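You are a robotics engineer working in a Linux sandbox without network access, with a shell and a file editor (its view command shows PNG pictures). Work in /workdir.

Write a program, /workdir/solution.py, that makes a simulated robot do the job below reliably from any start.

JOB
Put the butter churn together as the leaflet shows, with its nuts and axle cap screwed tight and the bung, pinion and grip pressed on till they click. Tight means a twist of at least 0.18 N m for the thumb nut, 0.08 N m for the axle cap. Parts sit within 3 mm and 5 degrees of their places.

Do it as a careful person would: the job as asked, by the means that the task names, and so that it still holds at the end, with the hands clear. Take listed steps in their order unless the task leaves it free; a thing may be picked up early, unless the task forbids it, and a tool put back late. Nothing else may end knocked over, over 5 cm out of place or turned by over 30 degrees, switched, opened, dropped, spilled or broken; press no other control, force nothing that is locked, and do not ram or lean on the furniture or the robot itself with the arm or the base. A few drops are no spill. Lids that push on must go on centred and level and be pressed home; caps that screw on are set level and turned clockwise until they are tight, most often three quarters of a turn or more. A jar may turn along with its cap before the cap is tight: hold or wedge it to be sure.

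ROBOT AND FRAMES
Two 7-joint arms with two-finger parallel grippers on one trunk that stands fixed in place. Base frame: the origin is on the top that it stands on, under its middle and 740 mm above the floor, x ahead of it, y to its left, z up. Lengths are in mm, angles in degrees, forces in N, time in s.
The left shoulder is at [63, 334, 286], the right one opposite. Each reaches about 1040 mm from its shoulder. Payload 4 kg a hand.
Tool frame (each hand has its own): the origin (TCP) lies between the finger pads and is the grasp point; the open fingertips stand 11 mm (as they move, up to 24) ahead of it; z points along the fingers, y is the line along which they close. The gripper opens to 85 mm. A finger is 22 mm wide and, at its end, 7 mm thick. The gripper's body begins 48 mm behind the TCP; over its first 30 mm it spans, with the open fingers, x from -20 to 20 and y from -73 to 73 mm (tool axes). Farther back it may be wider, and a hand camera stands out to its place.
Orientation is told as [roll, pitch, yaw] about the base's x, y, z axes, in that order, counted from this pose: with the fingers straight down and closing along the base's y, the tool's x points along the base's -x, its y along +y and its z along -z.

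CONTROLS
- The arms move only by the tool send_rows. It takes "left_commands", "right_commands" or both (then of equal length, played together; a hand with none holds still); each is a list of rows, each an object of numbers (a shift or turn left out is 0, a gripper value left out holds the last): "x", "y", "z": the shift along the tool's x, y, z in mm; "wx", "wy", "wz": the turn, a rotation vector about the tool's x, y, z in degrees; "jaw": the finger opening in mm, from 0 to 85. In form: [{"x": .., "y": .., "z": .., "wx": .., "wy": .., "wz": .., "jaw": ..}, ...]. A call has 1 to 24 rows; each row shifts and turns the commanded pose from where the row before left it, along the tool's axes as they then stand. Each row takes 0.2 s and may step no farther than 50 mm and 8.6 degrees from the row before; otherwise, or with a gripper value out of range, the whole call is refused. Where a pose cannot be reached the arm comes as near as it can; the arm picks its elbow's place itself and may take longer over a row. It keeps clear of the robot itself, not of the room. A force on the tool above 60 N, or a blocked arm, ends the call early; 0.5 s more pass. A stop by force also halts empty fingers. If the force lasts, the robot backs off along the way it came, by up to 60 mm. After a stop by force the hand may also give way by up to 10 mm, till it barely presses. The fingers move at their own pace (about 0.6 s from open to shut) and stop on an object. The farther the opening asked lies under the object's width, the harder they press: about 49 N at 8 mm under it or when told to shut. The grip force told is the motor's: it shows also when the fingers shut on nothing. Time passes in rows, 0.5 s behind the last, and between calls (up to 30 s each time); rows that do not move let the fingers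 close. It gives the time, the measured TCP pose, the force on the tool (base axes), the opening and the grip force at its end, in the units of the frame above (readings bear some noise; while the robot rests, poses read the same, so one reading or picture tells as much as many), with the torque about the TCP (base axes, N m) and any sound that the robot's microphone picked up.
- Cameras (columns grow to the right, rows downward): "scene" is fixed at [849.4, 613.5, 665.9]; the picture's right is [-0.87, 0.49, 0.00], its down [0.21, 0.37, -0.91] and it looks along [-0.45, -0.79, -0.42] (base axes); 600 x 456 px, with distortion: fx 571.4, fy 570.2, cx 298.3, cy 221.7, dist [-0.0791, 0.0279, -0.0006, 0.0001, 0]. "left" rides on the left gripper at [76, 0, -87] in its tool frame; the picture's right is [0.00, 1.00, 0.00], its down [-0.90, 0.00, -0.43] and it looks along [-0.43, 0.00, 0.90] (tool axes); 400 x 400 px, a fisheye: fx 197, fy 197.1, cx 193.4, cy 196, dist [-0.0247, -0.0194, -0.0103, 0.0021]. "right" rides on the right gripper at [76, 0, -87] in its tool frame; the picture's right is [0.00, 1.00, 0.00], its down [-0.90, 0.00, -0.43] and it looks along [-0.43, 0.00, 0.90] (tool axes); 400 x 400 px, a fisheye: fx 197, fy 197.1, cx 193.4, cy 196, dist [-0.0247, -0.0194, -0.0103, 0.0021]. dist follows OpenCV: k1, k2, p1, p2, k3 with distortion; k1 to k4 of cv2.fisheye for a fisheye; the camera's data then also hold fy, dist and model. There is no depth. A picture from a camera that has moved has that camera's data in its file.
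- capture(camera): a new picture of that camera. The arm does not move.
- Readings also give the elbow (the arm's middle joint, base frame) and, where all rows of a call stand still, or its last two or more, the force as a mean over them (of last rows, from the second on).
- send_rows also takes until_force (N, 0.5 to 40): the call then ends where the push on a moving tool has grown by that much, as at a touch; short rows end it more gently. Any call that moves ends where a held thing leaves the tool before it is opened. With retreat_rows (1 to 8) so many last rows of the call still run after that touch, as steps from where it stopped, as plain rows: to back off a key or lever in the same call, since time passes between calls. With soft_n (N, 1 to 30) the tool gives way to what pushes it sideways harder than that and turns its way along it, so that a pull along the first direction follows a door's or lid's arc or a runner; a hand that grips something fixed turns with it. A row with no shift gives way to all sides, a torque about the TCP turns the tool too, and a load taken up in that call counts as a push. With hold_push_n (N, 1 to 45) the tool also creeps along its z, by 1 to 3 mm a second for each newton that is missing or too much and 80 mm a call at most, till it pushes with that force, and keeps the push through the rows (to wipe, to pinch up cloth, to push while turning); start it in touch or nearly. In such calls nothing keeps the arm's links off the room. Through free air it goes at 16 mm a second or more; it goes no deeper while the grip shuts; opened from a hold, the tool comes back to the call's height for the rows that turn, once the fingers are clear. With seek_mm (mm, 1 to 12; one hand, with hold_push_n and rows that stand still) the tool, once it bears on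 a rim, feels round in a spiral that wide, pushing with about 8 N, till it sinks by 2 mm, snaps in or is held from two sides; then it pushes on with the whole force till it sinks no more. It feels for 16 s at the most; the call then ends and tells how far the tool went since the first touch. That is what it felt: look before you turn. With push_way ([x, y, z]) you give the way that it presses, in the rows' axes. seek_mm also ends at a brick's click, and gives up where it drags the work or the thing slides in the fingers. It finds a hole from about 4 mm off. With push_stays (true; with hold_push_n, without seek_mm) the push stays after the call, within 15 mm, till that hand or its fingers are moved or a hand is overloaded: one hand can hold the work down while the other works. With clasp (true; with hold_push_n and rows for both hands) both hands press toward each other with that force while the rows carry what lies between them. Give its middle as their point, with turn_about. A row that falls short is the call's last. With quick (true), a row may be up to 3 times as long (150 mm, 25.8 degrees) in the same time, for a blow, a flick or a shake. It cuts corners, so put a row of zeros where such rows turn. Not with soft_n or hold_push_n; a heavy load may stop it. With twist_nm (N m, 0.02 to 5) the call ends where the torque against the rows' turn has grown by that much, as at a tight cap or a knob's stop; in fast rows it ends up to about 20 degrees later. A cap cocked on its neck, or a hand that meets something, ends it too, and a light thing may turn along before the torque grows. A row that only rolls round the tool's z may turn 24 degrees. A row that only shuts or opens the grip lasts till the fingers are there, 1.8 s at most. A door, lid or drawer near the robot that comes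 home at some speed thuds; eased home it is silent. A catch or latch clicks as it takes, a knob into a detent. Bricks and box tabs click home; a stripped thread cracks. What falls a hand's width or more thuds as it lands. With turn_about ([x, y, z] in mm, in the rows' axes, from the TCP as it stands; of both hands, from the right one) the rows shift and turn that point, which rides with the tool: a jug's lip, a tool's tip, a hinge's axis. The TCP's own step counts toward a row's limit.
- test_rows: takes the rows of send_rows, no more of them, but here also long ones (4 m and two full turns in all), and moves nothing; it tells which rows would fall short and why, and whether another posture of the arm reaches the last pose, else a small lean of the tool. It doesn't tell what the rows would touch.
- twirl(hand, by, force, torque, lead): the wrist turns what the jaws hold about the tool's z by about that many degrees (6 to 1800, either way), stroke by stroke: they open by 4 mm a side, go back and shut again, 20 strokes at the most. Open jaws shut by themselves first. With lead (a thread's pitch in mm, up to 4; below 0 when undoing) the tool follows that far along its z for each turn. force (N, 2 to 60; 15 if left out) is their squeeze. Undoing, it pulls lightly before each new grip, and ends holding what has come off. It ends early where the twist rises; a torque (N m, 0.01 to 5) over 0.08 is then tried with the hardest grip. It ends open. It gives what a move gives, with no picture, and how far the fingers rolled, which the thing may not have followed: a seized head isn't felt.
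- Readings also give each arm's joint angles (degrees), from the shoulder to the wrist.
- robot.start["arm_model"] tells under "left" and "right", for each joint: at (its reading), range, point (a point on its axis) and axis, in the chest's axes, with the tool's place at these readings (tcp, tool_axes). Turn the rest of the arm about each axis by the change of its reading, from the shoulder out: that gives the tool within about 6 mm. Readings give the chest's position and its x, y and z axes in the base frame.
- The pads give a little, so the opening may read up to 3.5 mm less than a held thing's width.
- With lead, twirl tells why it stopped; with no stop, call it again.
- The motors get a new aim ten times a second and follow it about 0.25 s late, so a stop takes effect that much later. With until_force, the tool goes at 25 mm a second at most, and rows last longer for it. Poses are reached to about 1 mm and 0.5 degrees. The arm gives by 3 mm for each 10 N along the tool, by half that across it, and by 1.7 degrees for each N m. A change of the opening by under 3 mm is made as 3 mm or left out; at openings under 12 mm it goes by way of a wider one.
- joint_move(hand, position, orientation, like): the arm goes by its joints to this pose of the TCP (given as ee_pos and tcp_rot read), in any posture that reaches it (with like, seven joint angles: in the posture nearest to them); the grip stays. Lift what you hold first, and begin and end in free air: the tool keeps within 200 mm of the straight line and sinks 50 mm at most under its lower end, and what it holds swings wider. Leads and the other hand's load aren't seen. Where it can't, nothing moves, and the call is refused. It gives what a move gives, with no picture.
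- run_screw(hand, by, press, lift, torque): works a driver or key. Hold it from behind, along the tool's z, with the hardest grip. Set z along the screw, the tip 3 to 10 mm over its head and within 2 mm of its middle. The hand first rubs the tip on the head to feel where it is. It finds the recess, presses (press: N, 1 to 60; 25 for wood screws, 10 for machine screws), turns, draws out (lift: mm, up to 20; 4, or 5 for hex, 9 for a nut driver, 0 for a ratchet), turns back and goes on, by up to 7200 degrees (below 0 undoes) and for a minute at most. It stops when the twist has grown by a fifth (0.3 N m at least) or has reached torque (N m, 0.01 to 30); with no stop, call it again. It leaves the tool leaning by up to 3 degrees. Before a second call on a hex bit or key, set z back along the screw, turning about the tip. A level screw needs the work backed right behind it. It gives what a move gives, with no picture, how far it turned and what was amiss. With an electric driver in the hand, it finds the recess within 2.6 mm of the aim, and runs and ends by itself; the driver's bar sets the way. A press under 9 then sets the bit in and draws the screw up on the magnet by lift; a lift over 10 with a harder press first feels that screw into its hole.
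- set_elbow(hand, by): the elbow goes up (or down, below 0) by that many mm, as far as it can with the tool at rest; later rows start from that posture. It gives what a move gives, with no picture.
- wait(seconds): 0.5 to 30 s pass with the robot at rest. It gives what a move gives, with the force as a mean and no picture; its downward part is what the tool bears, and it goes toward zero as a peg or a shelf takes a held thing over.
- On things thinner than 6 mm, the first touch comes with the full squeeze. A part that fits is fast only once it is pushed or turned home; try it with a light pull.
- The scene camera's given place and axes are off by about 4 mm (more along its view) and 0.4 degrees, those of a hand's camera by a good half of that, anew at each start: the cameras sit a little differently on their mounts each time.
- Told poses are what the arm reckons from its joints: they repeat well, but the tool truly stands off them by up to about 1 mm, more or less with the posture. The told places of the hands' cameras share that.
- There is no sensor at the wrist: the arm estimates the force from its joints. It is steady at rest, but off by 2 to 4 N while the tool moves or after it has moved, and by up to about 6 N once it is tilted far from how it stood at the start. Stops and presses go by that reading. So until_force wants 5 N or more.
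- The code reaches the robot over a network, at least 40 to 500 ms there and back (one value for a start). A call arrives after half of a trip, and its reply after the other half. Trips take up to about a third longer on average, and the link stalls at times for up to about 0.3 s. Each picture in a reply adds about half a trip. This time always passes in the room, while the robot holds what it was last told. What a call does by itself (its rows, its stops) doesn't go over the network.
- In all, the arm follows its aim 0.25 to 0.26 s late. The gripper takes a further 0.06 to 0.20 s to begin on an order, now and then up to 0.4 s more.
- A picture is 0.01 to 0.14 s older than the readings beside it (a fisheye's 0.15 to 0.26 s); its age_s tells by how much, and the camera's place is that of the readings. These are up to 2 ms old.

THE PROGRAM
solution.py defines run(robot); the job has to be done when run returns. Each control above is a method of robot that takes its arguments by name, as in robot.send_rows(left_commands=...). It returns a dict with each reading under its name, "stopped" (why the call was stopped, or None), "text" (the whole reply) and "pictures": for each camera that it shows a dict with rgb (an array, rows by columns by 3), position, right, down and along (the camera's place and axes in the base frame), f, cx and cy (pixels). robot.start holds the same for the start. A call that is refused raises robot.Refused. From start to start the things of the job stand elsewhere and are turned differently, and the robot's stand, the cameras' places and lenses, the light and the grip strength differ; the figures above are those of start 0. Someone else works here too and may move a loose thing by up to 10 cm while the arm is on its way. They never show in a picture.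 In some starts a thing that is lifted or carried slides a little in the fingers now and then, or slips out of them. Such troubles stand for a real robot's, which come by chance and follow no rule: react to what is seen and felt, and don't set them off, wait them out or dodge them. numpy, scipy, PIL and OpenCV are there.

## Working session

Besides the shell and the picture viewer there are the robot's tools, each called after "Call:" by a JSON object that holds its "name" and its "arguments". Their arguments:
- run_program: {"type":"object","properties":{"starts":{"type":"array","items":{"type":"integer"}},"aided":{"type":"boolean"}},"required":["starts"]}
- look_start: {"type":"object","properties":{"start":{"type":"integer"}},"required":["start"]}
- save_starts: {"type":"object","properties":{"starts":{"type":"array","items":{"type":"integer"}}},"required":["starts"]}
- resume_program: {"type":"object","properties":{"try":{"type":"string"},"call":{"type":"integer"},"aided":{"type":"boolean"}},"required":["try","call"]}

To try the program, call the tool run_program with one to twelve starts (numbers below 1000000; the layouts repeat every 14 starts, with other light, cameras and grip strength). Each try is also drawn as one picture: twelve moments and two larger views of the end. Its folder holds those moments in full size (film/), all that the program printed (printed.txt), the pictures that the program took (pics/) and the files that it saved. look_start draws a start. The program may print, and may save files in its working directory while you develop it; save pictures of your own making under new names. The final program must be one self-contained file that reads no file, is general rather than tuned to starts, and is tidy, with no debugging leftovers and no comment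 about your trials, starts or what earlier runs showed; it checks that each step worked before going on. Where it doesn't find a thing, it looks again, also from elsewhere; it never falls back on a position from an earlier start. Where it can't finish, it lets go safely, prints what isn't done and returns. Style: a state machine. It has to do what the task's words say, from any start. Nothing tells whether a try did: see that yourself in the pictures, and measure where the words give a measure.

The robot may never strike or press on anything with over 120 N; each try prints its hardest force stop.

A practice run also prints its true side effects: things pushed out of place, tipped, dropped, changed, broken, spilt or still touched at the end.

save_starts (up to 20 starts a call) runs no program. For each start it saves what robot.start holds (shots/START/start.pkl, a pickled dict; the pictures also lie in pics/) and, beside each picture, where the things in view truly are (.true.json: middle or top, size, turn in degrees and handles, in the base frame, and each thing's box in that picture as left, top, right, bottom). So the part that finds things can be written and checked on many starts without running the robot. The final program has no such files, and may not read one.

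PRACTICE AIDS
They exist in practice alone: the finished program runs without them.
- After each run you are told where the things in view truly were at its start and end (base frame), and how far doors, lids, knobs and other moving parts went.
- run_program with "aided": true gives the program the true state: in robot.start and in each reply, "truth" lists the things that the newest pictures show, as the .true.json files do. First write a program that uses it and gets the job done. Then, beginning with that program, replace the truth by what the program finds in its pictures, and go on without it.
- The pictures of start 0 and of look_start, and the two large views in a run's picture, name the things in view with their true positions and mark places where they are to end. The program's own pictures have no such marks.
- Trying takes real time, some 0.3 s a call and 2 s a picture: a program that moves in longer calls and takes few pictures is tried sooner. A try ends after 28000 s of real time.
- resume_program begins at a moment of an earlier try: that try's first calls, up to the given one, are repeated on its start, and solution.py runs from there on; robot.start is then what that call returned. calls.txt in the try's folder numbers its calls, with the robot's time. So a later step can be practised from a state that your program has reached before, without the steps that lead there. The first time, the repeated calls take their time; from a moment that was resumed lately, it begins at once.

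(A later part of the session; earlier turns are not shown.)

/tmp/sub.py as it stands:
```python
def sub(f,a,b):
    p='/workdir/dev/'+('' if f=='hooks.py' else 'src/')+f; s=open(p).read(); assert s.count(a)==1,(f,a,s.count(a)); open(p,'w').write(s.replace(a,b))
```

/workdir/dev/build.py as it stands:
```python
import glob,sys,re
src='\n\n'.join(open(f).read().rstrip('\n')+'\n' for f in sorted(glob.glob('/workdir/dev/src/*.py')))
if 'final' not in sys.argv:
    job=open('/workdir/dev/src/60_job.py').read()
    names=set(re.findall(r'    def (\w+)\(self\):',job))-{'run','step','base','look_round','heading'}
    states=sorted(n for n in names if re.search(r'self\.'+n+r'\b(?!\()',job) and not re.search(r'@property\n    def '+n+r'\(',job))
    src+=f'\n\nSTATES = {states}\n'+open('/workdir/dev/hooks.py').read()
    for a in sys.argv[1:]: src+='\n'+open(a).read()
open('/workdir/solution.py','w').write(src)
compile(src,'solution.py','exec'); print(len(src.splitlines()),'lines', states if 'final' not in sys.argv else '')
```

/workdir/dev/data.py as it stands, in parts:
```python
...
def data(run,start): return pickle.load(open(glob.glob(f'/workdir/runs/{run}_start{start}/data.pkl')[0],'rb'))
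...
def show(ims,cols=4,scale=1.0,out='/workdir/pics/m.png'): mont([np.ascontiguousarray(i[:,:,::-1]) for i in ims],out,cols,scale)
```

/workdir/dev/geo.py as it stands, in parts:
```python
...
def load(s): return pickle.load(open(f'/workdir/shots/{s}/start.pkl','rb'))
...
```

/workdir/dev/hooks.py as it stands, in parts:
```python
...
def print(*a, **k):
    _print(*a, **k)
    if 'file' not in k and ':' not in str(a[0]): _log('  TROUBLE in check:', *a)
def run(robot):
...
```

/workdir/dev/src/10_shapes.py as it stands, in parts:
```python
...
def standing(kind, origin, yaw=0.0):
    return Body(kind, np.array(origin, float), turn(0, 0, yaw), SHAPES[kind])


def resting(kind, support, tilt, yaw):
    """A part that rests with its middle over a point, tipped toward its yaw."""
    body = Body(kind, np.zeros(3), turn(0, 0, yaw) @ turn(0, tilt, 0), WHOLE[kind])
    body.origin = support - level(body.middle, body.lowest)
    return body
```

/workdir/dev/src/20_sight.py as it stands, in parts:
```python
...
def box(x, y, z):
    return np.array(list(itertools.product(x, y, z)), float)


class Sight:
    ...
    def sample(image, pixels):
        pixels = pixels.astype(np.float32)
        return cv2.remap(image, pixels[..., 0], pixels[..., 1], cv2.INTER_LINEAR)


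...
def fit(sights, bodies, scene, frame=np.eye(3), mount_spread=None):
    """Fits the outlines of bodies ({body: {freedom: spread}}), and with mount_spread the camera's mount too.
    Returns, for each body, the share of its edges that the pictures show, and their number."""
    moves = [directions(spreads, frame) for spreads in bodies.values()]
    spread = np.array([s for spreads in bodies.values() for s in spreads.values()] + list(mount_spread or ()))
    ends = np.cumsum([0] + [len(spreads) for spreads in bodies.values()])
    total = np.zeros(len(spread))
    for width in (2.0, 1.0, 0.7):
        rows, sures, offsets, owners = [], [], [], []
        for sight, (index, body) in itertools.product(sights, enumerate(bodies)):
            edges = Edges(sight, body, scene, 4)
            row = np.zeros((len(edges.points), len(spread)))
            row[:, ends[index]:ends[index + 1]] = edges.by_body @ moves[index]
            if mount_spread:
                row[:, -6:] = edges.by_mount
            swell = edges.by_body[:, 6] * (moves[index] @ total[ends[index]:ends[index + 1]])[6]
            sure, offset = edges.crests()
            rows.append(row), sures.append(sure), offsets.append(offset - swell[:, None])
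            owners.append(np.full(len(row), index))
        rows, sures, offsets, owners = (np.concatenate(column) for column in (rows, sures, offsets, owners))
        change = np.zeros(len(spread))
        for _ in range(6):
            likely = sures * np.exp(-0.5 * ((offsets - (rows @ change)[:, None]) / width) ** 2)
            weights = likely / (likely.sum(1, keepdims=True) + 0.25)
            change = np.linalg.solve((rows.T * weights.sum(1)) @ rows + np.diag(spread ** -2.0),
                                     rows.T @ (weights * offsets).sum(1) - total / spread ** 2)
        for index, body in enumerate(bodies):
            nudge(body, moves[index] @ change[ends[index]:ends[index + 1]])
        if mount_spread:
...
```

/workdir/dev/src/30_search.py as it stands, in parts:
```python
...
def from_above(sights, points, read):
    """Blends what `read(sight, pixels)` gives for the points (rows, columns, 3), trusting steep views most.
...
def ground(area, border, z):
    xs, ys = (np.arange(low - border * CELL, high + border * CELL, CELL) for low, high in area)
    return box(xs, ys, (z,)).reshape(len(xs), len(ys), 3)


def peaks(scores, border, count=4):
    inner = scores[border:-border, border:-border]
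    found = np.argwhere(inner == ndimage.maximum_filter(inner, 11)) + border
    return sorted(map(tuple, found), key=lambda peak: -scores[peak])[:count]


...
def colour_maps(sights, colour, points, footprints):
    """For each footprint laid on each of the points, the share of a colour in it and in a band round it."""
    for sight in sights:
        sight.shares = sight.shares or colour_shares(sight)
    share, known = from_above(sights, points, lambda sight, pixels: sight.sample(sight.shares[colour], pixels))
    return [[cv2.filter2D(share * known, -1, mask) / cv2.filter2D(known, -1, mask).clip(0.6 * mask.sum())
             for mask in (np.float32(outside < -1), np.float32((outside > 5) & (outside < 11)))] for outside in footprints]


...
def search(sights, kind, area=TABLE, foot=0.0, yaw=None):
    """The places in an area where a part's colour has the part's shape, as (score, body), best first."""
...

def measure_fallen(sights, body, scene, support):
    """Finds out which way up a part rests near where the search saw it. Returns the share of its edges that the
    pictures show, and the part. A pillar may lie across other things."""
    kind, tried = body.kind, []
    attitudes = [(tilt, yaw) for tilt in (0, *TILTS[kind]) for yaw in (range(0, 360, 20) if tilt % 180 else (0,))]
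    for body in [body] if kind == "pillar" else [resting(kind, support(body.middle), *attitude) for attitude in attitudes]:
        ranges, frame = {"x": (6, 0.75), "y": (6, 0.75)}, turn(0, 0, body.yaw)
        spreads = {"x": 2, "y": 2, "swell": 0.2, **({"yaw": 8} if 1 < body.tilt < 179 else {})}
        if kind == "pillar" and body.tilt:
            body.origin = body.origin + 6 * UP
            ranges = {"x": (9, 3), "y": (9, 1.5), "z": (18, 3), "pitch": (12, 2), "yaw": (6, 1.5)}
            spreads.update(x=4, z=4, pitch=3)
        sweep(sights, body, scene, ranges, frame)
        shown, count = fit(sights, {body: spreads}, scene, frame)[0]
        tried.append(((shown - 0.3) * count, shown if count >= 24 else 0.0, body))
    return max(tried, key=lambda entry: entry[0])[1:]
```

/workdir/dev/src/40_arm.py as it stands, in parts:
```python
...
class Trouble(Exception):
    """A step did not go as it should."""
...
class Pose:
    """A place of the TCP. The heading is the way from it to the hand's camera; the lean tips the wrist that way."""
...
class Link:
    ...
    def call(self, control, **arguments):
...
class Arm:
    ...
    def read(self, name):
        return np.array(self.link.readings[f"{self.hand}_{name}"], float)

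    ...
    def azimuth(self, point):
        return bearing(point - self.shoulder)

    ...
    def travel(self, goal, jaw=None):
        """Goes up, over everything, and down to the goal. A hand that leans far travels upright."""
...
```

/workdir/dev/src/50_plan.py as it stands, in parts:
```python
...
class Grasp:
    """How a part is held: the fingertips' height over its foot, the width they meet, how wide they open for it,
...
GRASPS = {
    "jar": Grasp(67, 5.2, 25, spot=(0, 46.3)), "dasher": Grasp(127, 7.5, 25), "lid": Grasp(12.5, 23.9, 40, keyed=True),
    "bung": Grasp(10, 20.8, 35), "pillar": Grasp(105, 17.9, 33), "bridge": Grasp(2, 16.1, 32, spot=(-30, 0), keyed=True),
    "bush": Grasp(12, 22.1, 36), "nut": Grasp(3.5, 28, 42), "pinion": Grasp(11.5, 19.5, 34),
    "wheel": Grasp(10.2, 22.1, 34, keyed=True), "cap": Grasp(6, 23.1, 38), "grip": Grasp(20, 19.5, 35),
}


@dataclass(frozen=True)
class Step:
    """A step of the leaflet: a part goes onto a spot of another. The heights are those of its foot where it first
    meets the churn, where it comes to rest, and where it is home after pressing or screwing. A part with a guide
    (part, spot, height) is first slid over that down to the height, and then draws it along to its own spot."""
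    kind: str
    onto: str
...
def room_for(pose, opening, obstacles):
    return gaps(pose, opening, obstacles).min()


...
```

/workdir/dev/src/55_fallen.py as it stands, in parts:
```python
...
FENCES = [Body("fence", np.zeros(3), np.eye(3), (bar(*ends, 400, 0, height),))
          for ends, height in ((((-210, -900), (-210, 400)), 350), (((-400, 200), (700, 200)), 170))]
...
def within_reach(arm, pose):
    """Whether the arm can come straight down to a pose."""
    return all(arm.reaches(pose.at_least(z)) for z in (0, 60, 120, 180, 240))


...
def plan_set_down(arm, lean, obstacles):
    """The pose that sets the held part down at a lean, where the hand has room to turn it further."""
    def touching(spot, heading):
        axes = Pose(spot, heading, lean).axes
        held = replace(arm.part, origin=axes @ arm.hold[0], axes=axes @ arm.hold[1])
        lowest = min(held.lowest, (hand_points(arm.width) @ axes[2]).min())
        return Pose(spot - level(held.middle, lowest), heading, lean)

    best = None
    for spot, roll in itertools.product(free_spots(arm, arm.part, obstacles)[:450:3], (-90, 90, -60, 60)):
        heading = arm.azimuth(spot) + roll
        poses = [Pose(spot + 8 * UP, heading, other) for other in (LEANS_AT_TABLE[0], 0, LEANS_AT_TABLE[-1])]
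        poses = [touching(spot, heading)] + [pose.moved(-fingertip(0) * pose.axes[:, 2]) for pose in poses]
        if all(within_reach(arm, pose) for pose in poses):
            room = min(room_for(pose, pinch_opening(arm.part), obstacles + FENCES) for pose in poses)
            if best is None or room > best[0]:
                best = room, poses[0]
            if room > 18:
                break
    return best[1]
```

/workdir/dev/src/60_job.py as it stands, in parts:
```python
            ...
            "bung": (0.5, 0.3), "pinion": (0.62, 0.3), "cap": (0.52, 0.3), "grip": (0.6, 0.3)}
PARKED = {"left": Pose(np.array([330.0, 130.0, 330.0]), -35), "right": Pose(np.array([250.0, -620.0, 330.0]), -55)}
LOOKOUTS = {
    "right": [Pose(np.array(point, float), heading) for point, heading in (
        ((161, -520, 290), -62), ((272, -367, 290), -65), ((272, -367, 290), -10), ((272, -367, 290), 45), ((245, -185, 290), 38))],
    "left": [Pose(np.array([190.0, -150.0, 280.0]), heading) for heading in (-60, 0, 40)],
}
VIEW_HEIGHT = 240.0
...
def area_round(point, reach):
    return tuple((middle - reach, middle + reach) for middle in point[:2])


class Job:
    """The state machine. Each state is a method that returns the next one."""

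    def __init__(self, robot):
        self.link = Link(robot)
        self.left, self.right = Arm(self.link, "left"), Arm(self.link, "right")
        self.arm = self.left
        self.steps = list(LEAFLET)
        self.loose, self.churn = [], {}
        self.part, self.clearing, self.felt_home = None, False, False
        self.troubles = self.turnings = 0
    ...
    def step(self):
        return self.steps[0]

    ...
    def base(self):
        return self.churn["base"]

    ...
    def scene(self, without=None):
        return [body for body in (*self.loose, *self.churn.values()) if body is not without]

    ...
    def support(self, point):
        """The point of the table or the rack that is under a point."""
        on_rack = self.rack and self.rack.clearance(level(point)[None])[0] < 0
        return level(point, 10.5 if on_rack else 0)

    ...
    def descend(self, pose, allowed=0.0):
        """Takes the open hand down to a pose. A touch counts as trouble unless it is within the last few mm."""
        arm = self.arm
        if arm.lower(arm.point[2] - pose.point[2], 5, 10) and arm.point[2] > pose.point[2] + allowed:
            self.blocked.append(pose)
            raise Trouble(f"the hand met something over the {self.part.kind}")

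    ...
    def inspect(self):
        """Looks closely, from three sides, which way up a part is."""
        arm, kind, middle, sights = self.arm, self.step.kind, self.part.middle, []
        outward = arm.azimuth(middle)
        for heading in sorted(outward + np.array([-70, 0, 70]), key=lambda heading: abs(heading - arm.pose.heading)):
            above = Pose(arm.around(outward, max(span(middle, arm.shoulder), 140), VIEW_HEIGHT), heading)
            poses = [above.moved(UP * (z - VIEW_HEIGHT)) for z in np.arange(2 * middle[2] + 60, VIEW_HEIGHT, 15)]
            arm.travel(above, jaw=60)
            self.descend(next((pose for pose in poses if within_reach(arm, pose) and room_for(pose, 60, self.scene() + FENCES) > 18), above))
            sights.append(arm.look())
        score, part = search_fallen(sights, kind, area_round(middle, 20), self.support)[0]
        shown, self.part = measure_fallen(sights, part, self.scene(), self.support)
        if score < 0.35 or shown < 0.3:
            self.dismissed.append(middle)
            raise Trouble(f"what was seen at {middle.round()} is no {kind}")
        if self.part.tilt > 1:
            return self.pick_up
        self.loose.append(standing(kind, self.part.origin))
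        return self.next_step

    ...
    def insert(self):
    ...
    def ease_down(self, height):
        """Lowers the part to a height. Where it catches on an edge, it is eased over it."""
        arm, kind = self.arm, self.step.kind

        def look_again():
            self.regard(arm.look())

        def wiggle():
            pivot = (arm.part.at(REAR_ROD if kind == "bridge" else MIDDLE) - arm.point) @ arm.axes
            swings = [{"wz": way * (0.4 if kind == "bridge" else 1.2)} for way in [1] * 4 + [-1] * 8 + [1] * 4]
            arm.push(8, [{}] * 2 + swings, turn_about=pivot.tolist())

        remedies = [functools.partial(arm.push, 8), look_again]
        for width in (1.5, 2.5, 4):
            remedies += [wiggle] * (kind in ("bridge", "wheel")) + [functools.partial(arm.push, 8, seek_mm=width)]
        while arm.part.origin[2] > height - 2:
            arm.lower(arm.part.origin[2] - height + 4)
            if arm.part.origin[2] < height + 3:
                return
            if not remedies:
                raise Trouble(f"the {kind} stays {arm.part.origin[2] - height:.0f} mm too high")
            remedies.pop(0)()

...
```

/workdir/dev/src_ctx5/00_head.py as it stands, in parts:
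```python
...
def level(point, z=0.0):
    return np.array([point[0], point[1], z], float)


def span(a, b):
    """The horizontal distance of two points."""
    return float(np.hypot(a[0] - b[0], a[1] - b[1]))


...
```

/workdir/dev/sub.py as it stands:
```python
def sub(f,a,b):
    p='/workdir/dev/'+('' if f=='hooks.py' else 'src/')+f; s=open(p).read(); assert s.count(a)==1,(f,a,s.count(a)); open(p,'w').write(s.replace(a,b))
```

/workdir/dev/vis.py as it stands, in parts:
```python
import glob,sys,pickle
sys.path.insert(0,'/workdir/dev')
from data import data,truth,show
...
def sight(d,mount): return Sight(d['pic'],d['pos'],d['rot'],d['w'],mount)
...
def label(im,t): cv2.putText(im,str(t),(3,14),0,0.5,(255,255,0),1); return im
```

View /workdir/runs/029_start50/film.png

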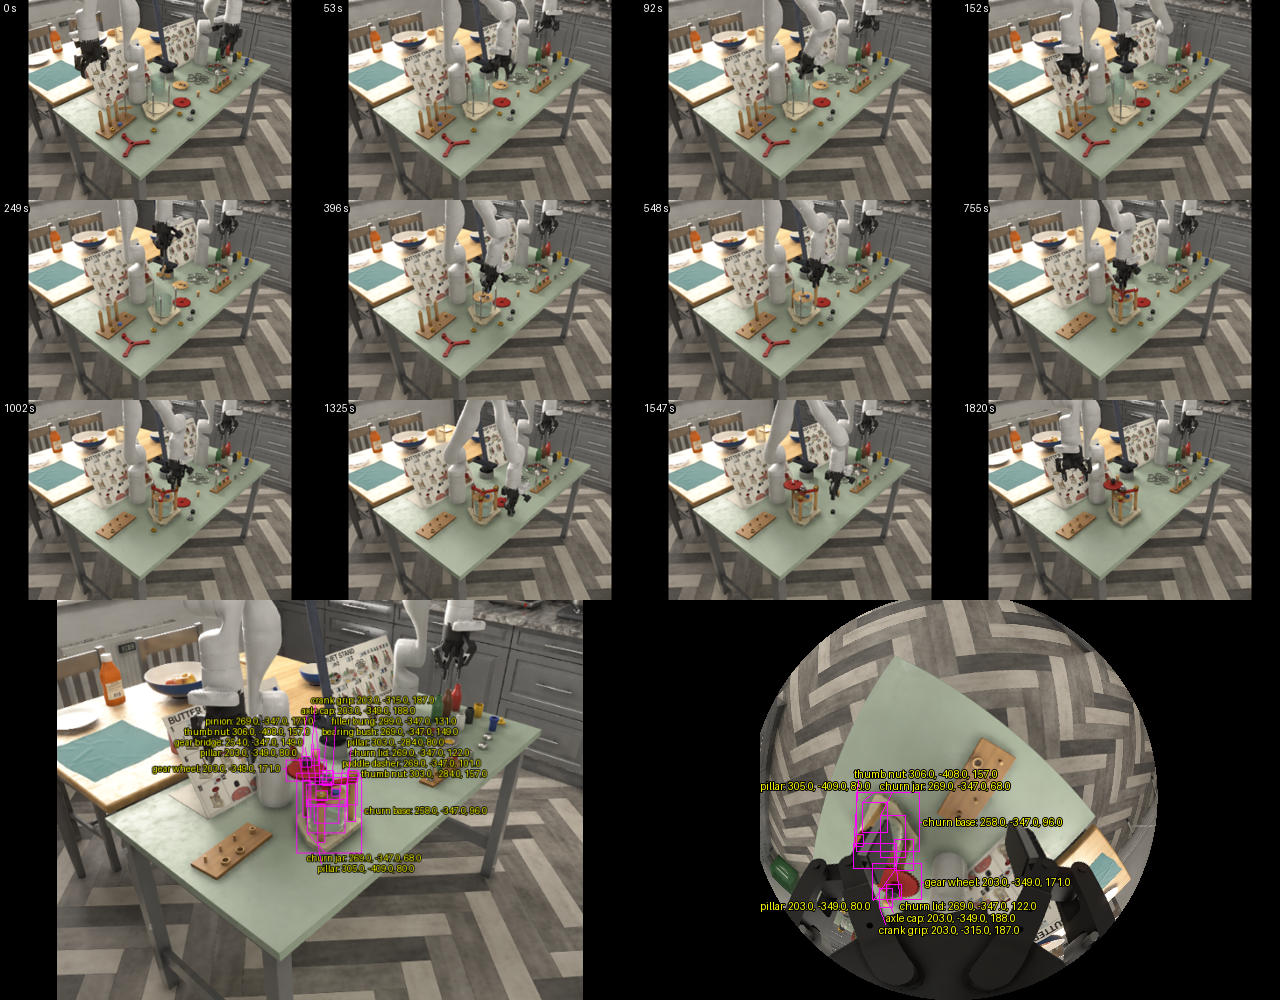

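```bash
cd /workdir && ls pics | head -50; ls shots | head -3; python3 - <<'E'
import json,glob
f=sorted(glob.glob('/workdir/shots/0/pics/*scene*.true.json')+glob.glob('/workdir/shots/0/*scene*.true.json'))[0]
d=json.load(open(f)); 
L=d if isinstance(d,list) else d.get('things',d)
for t in L:
    if any(k in t['name'] for k in ('dasher','wheel','pinion','jar','leaf')): print(t)
E
```

```text
a.png
leaf0.png
m.png
m2.png
sc_0.png
sc_12.png
sc_6.png
0
1
10
{'name': 'churn jar', 'centre': [113.0, -218.0, 48.0], 'size': [96.0, 96.0, 95.0], 'yaw': 88.0, 'tilt': 0, 'foot_top_z': [0.0, 95.0], 'box': [382, 235, 430, 294]}
{'name': 'paddle dasher', 'centre': [140.0, -553.0, 85.0], 'size': [70.0, 70.0, 149.0], 'yaw': 114.0, 'tilt': 0, 'foot_top_z': [10.0, 159.0], 'box': [304, 172, 327, 222]}
{'name': 'gear wheel', 'centre': [295.0, -230.0, 12.0], 'size': [102.0, 103.0, 24.0], 'yaw': 90.0, 'tilt': 0, 'foot_top_z': [0.0, 24.0], 'box': [307, 287, 356, 317]}
{'name': 'pinion', 'centre': [366.0, -334.0, 12.0], 'size': [34.0, 34.0, 23.0], 'yaw': 91.0, 'tilt': 0, 'foot_top_z': [0.0, 23.0], 'box': [271, 279, 286, 294]}
```

View /workdir/pics/leaf0.png

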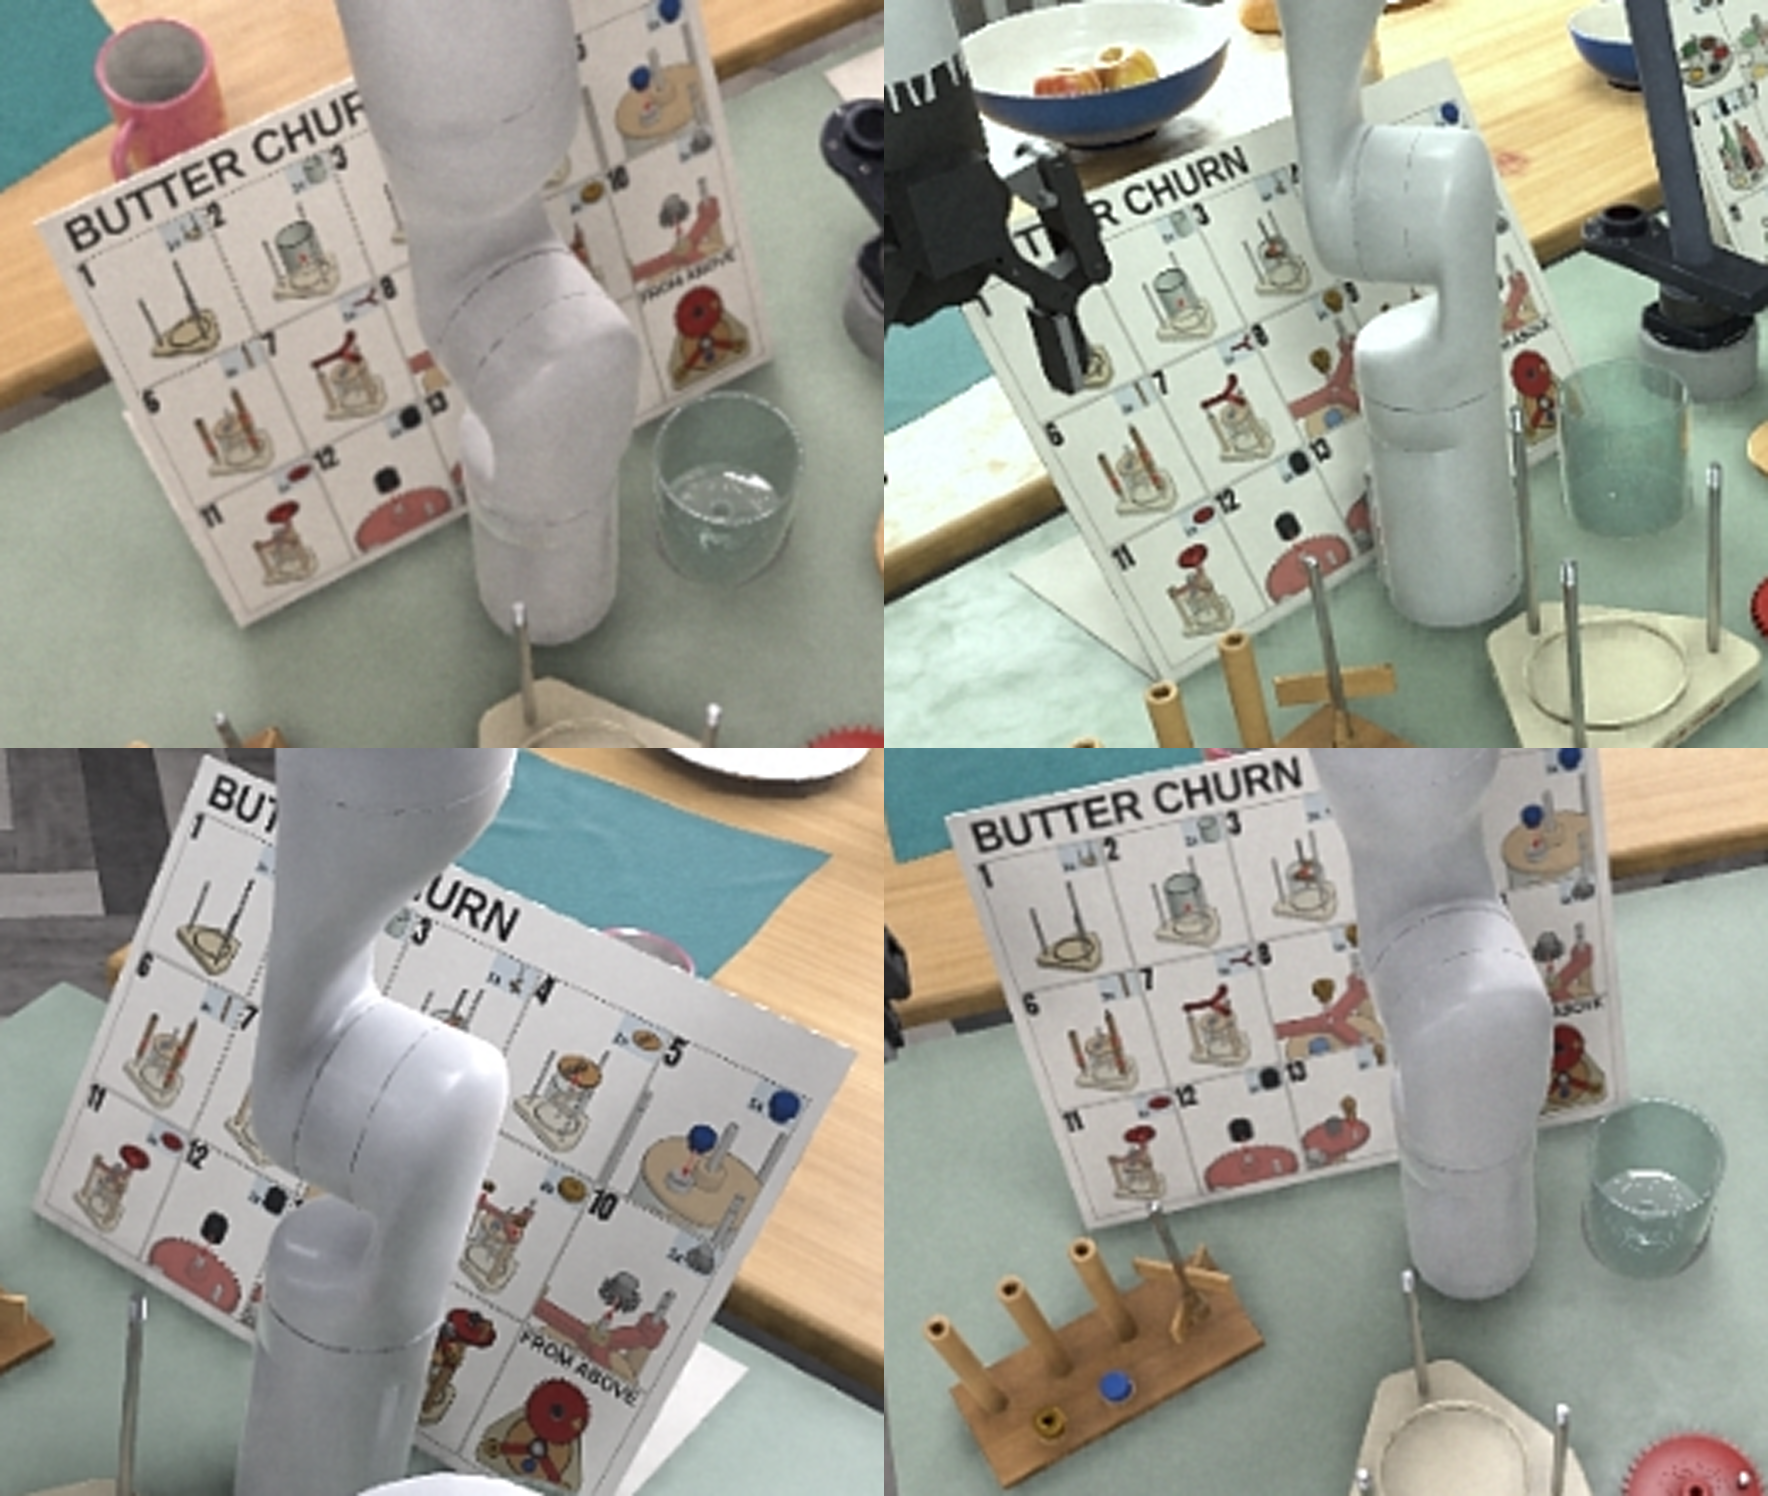

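```bash
cd /workdir && python3 - <<'E'
import sys; sys.path.insert(0,'/workdir/dev')
from sub import sub
sub('60_job.py','''            if arm.part.origin[2] < height + 3:
                return''','''            if arm.part.origin[2] < height + (4.5 if self.step.torque else 3):
                return''')
sub('55_fallen.py','''            if room > 18:
                break
    return best[1]''','''            if room > 18:
                break
    if best is None:
        raise Trouble(f"there is no place to stand the {arm.part.kind} up")
    return best[1]''')
E
cat > dev/t_table.py <<'E'
exec(open('/workdir/dev/vis.py').read())
ims=[]
for run,st in [('029',s) for s in range(42,54)]+[('022',40),('028',41)]:
    D=data(run,st); m=D[6]['mount']; S=[sight(d,m) for d in D[:5]]
    pts=ground(((-60,560),(-820,120)),0,0)
    im=np.dstack([from_above(S,pts,lambda s,p:s.sample(np.ascontiguousarray(s.rgb[...,c]),p))[0] for c in range(3)]).clip(0,255).astype(np.uint8)
    im=np.ascontiguousarray(im)
    P=lambda x,y:(int((y+820)/2),int((x+60)/2))
    cv2.rectangle(im,P(200,-680),P(420,-120),(255,255,0),1); cv2.rectangle(im,P(0,-745),P(476,-15),(255,0,255),1)
    ims.append(label(im,st%14))
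show(ims,cols=4,scale=0.9)
E
python3 dev/t_table.py
```

```text
(no output)
```

View /workdir/pics/m.png

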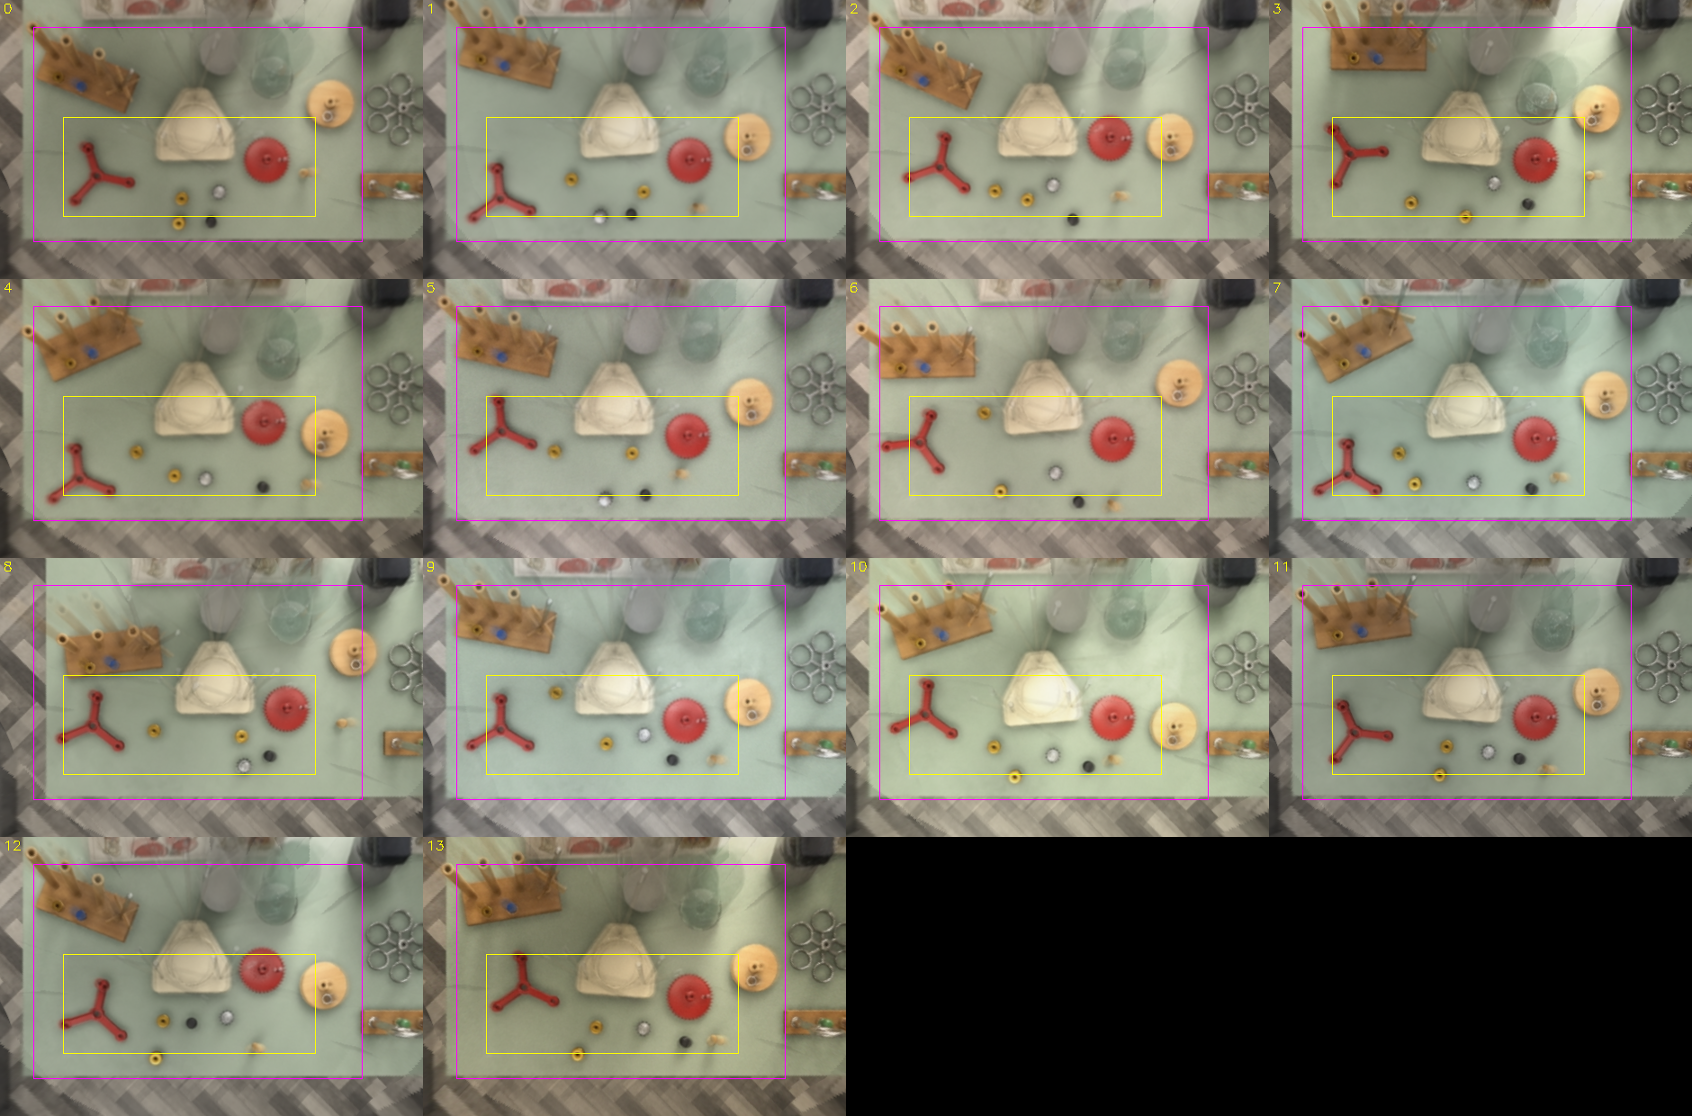

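```bash
cd /workdir && python3 dev/build.py final && awk 'length>120{print FILENAME":"FNR": "length": "$0}' dev/src/*.py; python3 -m pyflakes solution.py 2>&1 | head; python3 - <<'E'
import re,ast
s=open('/workdir/solution.py').read(); t=ast.parse(s)
names=[n.name for n in ast.walk(t) if isinstance(n,(ast.FunctionDef,ast.ClassDef))]+[x.id for n in t.body if isinstance(n,ast.Assign) for x in ast.walk(n.targets[0]) if isinstance(x,ast.Name)]
print([n for n in names if len(re.findall(r'\b'+n+r'\b',s))<2])
print(len(s),'chars')
E
```

```text
1616 lines 
dev/src/10_shapes.py:68: 122:         return replace(self, corners=tuple((a + x, b + y) for a, b in self.corners), low=self.low + z, high=self.high + z)
dev/src/30_search.py:72: 123:              for mask in (np.float32(outside < -1), np.float32((outside > 5) & (outside < 11)))] for outside in footprints]
dev/src/30_search.py:86: 125:     return [(cv2.filter2D(ways.real, -1, rim.real) + cv2.filter2D(ways.imag, -1, rim.imag)) / abs(rim).sum() for rim in rims]
dev/src/30_search.py:100: 121:     found = [(best[peak], standing(kind, level(points[peak], foot), yaws[choice[peak]])) for peak in peaks(best, border)]
dev/src/30_search.py:105: 125:         found = [(score, standing(kind, body.origin, body.yaw + third)) for score, body in found for third in (0, 120, -120)]
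dev/src/30_search.py:131: 130:         found += [(best[peak], resting(kind, support(points[peak]), tilt, yaws[choice[peak]])) for peak in peaks(best, border, 8)]
dev/src/30_search.py:166: 123:     for body in [body] if kind == "pillar" else [resting(kind, support(body.middle), *attitude) for attitude in attitudes]:
dev/src/40_arm.py:92: 124:             stopped = self.link.call("send_rows", **{f"{self.hand}_commands": rows[first:first + 24]}, **options)["stopped"]
dev/src/40_arm.py:114: 122:         ends = np.array([(*pose.point, self.azimuth(pose.point), span(pose.point, self.shoulder), pose.heading, pose.lean)
dev/src/50_plan.py:26: 121:     "bung": Grasp(10, 20.8, 35), "pillar": Grasp(105, 17.9, 33), "bridge": Grasp(2, 16.1, 32, spot=(-30, 0), keyed=True),
dev/src/50_plan.py:83: 124:     points = [box(*(np.linspace(low, high, 2 + int((high - low) / 8)) for low, high in sides), (z,)) for *sides, z in slabs]
dev/src/60_job.py:10: 132:         ((161, -520, 290), -62), ((272, -367, 290), -65), ((272, -367, 290), -10), ((272, -367, 290), 45), ((245, -185, 290), 38))],
dev/src/60_job.py:149: 124:             found += [replace(body, solids=base.solids) for _, body in search(sights, "base", area_round(base.origin, 120))]
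dev/src/60_job.py:353: 141:             self.descend(next((pose for pose in poses if within_reach(arm, pose) and room_for(pose, 60, self.scene() + FENCES) > 18), above))
dev/src/60_job.py:534: 122:             print(f"the {step.kind} is not right yet ({high:.1f} mm high, {off:.1f} mm aside, {askew:.1f} degrees askew)")
python3.13: No module named pyflakes
[]
78008 chars
```

```bash
cd /workdir && cp -r dev/src dev/src_run029 && python3 - <<'E'
import sys; sys.path.insert(0,'/workdir/dev')
from sub import sub
sub('10_shapes.py','''        return replace(self, corners=tuple((a + x, b + y) for a, b in self.corners), low=self.low + z, high=self.high + z)
''','''        corners = tuple((a + x, b + y) for a, b in self.corners)
        return replace(self, corners=corners, low=self.low + z, high=self.high + z)
''')
sub('20_sight.py','''        rows, sures, offsets, owners = [], [], [], []
''','''        views = []
''')
sub('20_sight.py','''            rows.append(row), sures.append(sure), offsets.append(offset - swell[:, None])
            owners.append(np.full(len(row), index))
        rows, sures, offsets, owners = (np.concatenate(column) for column in (rows, sures, offsets, owners))
''','''            views.append((row, sure, offset - swell[:, None], np.full(len(row), index)))
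        rows, sures, offsets, owners = (np.concatenate(column) for column in zip(*views))
''')
sub('30_search.py','''    return [[cv2.filter2D(share * known, -1, mask) / cv2.filter2D(known, -1, mask).clip(0.6 * mask.sum())
             for mask in (np.float32(outside < -1), np.float32((outside > 5) & (outside < 11)))] for outside in footprints]
''','''    masks = [(np.float32(outside < -1), np.float32((outside > 5) & (outside < 11))) for outside in footprints]
    return [[cv2.filter2D(share * known, -1, mask) / cv2.filter2D(known, -1, mask).clip(0.6 * mask.sum())
             for mask in pair] for pair in masks]
''')
sub('30_search.py','''    return [(cv2.filter2D(ways.real, -1, rim.real) + cv2.filter2D(ways.imag, -1, rim.imag)) / abs(rim).sum() for rim in rims]
''','''    return [(cv2.filter2D(ways.real, -1, rim.real) + cv2.filter2D(ways.imag, -1, rim.imag)) / abs(rim).sum()
            for rim in rims]
''')
sub('30_search.py','''    found = [(best[peak], standing(kind, level(points[peak], foot), yaws[choice[peak]])) for peak in peaks(best, border)]
''','''    found = [(best[peak], standing(kind, level(points[peak], foot), yaws[choice[peak]]))
             for peak in peaks(best, border)]
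''')
sub('30_search.py','''        found = [(score, standing(kind, body.origin, body.yaw + third)) for score, body in found for third in (0, 120, -120)]
''','''        found = [(score, standing(kind, body.origin, body.yaw + third))
                 for score, body in found for third in (0, 120, -120)]
''')
sub('30_search.py','''        found += [(best[peak], resting(kind, support(points[peak]), tilt, yaws[choice[peak]])) for peak in peaks(best, border, 8)]
''','''        found += [(best[peak], resting(kind, support(points[peak]), tilt, yaws[choice[peak]]))
                  for peak in peaks(best, border, 8)]
''')
sub('30_search.py','''def measure_fallen(sights, body, scene, support):''','''def measure_fallen(sights, seen, scene, support):''')
sub('30_search.py','''    kind, tried = body.kind, []
''','''    kind, tried = seen.kind, []
''')
sub('30_search.py','''    for body in [body] if kind == "pillar" else [resting(kind, support(body.middle), *attitude) for attitude in attitudes]:
''','''    guesses = [seen] if kind == "pillar" else [resting(kind, support(seen.middle), *attitude) for attitude in attitudes]
    for body in guesses:
''')
sub('40_arm.py','''            stopped = self.link.call("send_rows", **{f"{self.hand}_commands": rows[first:first + 24]}, **options)["stopped"]
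''','''            commands = {f"{self.hand}_commands": rows[first:first + 24]}
            stopped = self.link.call("send_rows", **commands, **options)["stopped"]
''')
sub('40_arm.py','''        ends = np.array([(*pose.point, self.azimuth(pose.point), span(pose.point, self.shoulder), pose.heading, pose.lean)
                         for pose in (start, end)])
''','''        ends = np.array([(*pose.point, self.azimuth(pose.point), span(pose.point, self.shoulder),
                          pose.heading, pose.lean) for pose in (start, end)])
''')
sub('50_plan.py','''    "jar": Grasp(67, 5.2, 25, spot=(0, 46.3)), "dasher": Grasp(127, 7.5, 25), "lid": Grasp(12.5, 23.9, 40, keyed=True),
    "bung": Grasp(10, 20.8, 35), "pillar": Grasp(105, 17.9, 33), "bridge": Grasp(2, 16.1, 32, spot=(-30, 0), keyed=True),
    "bush": Grasp(12, 22.1, 36), "nut": Grasp(3.5, 28, 42), "pinion": Grasp(11.5, 19.5, 34),
    "wheel": Grasp(10.2, 22.1, 34, keyed=True), "cap": Grasp(6, 23.1, 38), "grip": Grasp(20, 19.5, 35),
''','''    "jar": Grasp(67, 5.2, 25, spot=(0, 46.3)),
    "dasher": Grasp(127, 7.5, 25),
    "lid": Grasp(12.5, 23.9, 40, keyed=True),
    "bung": Grasp(10, 20.8, 35),
    "pillar": Grasp(105, 17.9, 33),
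    "bridge": Grasp(2, 16.1, 32, spot=(-30, 0), keyed=True),
    "bush": Grasp(12, 22.1, 36),
    "nut": Grasp(3.5, 28, 42),
    "pinion": Grasp(11.5, 19.5, 34),
    "wheel": Grasp(10.2, 22.1, 34, keyed=True),
    "cap": Grasp(6, 23.1, 38),
    "grip": Grasp(20, 19.5, 35),
''')
sub('50_plan.py','''    points = [box(*(np.linspace(low, high, 2 + int((high - low) / 8)) for low, high in sides), (z,)) for *sides, z in slabs]
''','''    points = [box(*(np.linspace(low, high, 2 + int((high - low) / 8)) for low, high in sides), (z,))
              for *sides, z in slabs]
''')
sub('60_job.py','''    "right": [Pose(np.array(point, float), heading) for point, heading in (
        ((161, -520, 290), -62), ((272, -367, 290), -65), ((272, -367, 290), -10), ((272, -367, 290), 45), ((245, -185, 290), 38))],
    "left": [Pose(np.array([190.0, -150.0, 280.0]), heading) for heading in (-60, 0, 40)],
''','''    "right": [Pose(level((x, y), 290), heading) for x, y, heading in (
        (161, -520, -62), (272, -367, -65), (272, -367, -10), (272, -367, 45), (245, -185, 38))],
    "left": [Pose(level((190, -150), 280), heading) for heading in (-60, 0, 40)],
''')
sub('60_job.py','''PARKED = {"left": Pose(np.array([330.0, 130.0, 330.0]), -35), "right": Pose(np.array([250.0, -620.0, 330.0]), -55)}''',
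'''PARKED = {"left": Pose(level((330, 130), 330), -35), "right": Pose(level((250, -620), 330), -55)}''')
sub('60_job.py','''            found += [replace(body, solids=base.solids) for _, body in search(sights, "base", area_round(base.origin, 120))]
''','''            nearby = search(sights, "base", area_round(base.origin, 120))
            found += [replace(body, solids=base.solids) for _, body in nearby]
''')
sub('60_job.py','''            arm.travel(above, jaw=60)
            self.descend(next((pose for pose in poses if within_reach(arm, pose) and room_for(pose, 60, self.scene() + FENCES) > 18), above))
''','''            free = (pose for pose in poses if within_reach(arm, pose) and room_for(pose, 60, obstacles) > 18)
            arm.travel(above, jaw=60)
            self.descend(next(free, above))
''')
sub('60_job.py','''        outward = arm.azimuth(middle)
        for heading in sorted(outward + np.array([-70, 0, 70])''','''        outward, obstacles = arm.azimuth(middle), self.scene() + FENCES
        for heading in sorted(outward + np.array([-70, 0, 70])''')
sub('60_job.py','''            print(f"the {step.kind} is not right yet ({high:.1f} mm high, {off:.1f} mm aside, {askew:.1f} degrees askew)")
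''','''            print(f"the {step.kind} is not home yet: {high:.1f} mm high, {off:.1f} mm aside, {askew:.1f} degrees askew")
''')
sub('60_job.py','''    """The state machine. Each state is a method that returns the next one."""
''','''    """The state machine. Each state is a method that returns the next one; a Trouble leads to `recover`.

    survey -> next_step -> choose -> take -> carry -> aim -> insert -> (press | screw) -> release -> check -> next_step
    A part that is missing:      find -> inspect -> (pick_up -> stand_up -> inspect) -> next_step
    A part that is not home yet: check -> regrip -> insert
    Too little room for the arm: make_room -> (take -> set_aside | pull_base) -> next_step
    """
''')
E
sed -i "s/if 'file' not in k and ':' not in str(a\[0\])/if 'file' not in k and 'not home yet' in str(a[0])/" dev/hooks.py
python3 dev/build.py final && awk 'length>120{print FILENAME":"FNR": "length": "$0}' dev/src/*.py; python3 dev/build.py
```

```text
1640 lines 
1731 lines ['aim', 'carry', 'check', 'choose', 'find', 'finish', 'insert', 'inspect', 'make_room', 'next_step', 'pick_up', 'press', 'press_on_top', 'pull_base', 'recover', 'regrip', 'release', 'screw', 'set_aside', 'stand_up', 'survey', 'take', 'thread_jar']
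```

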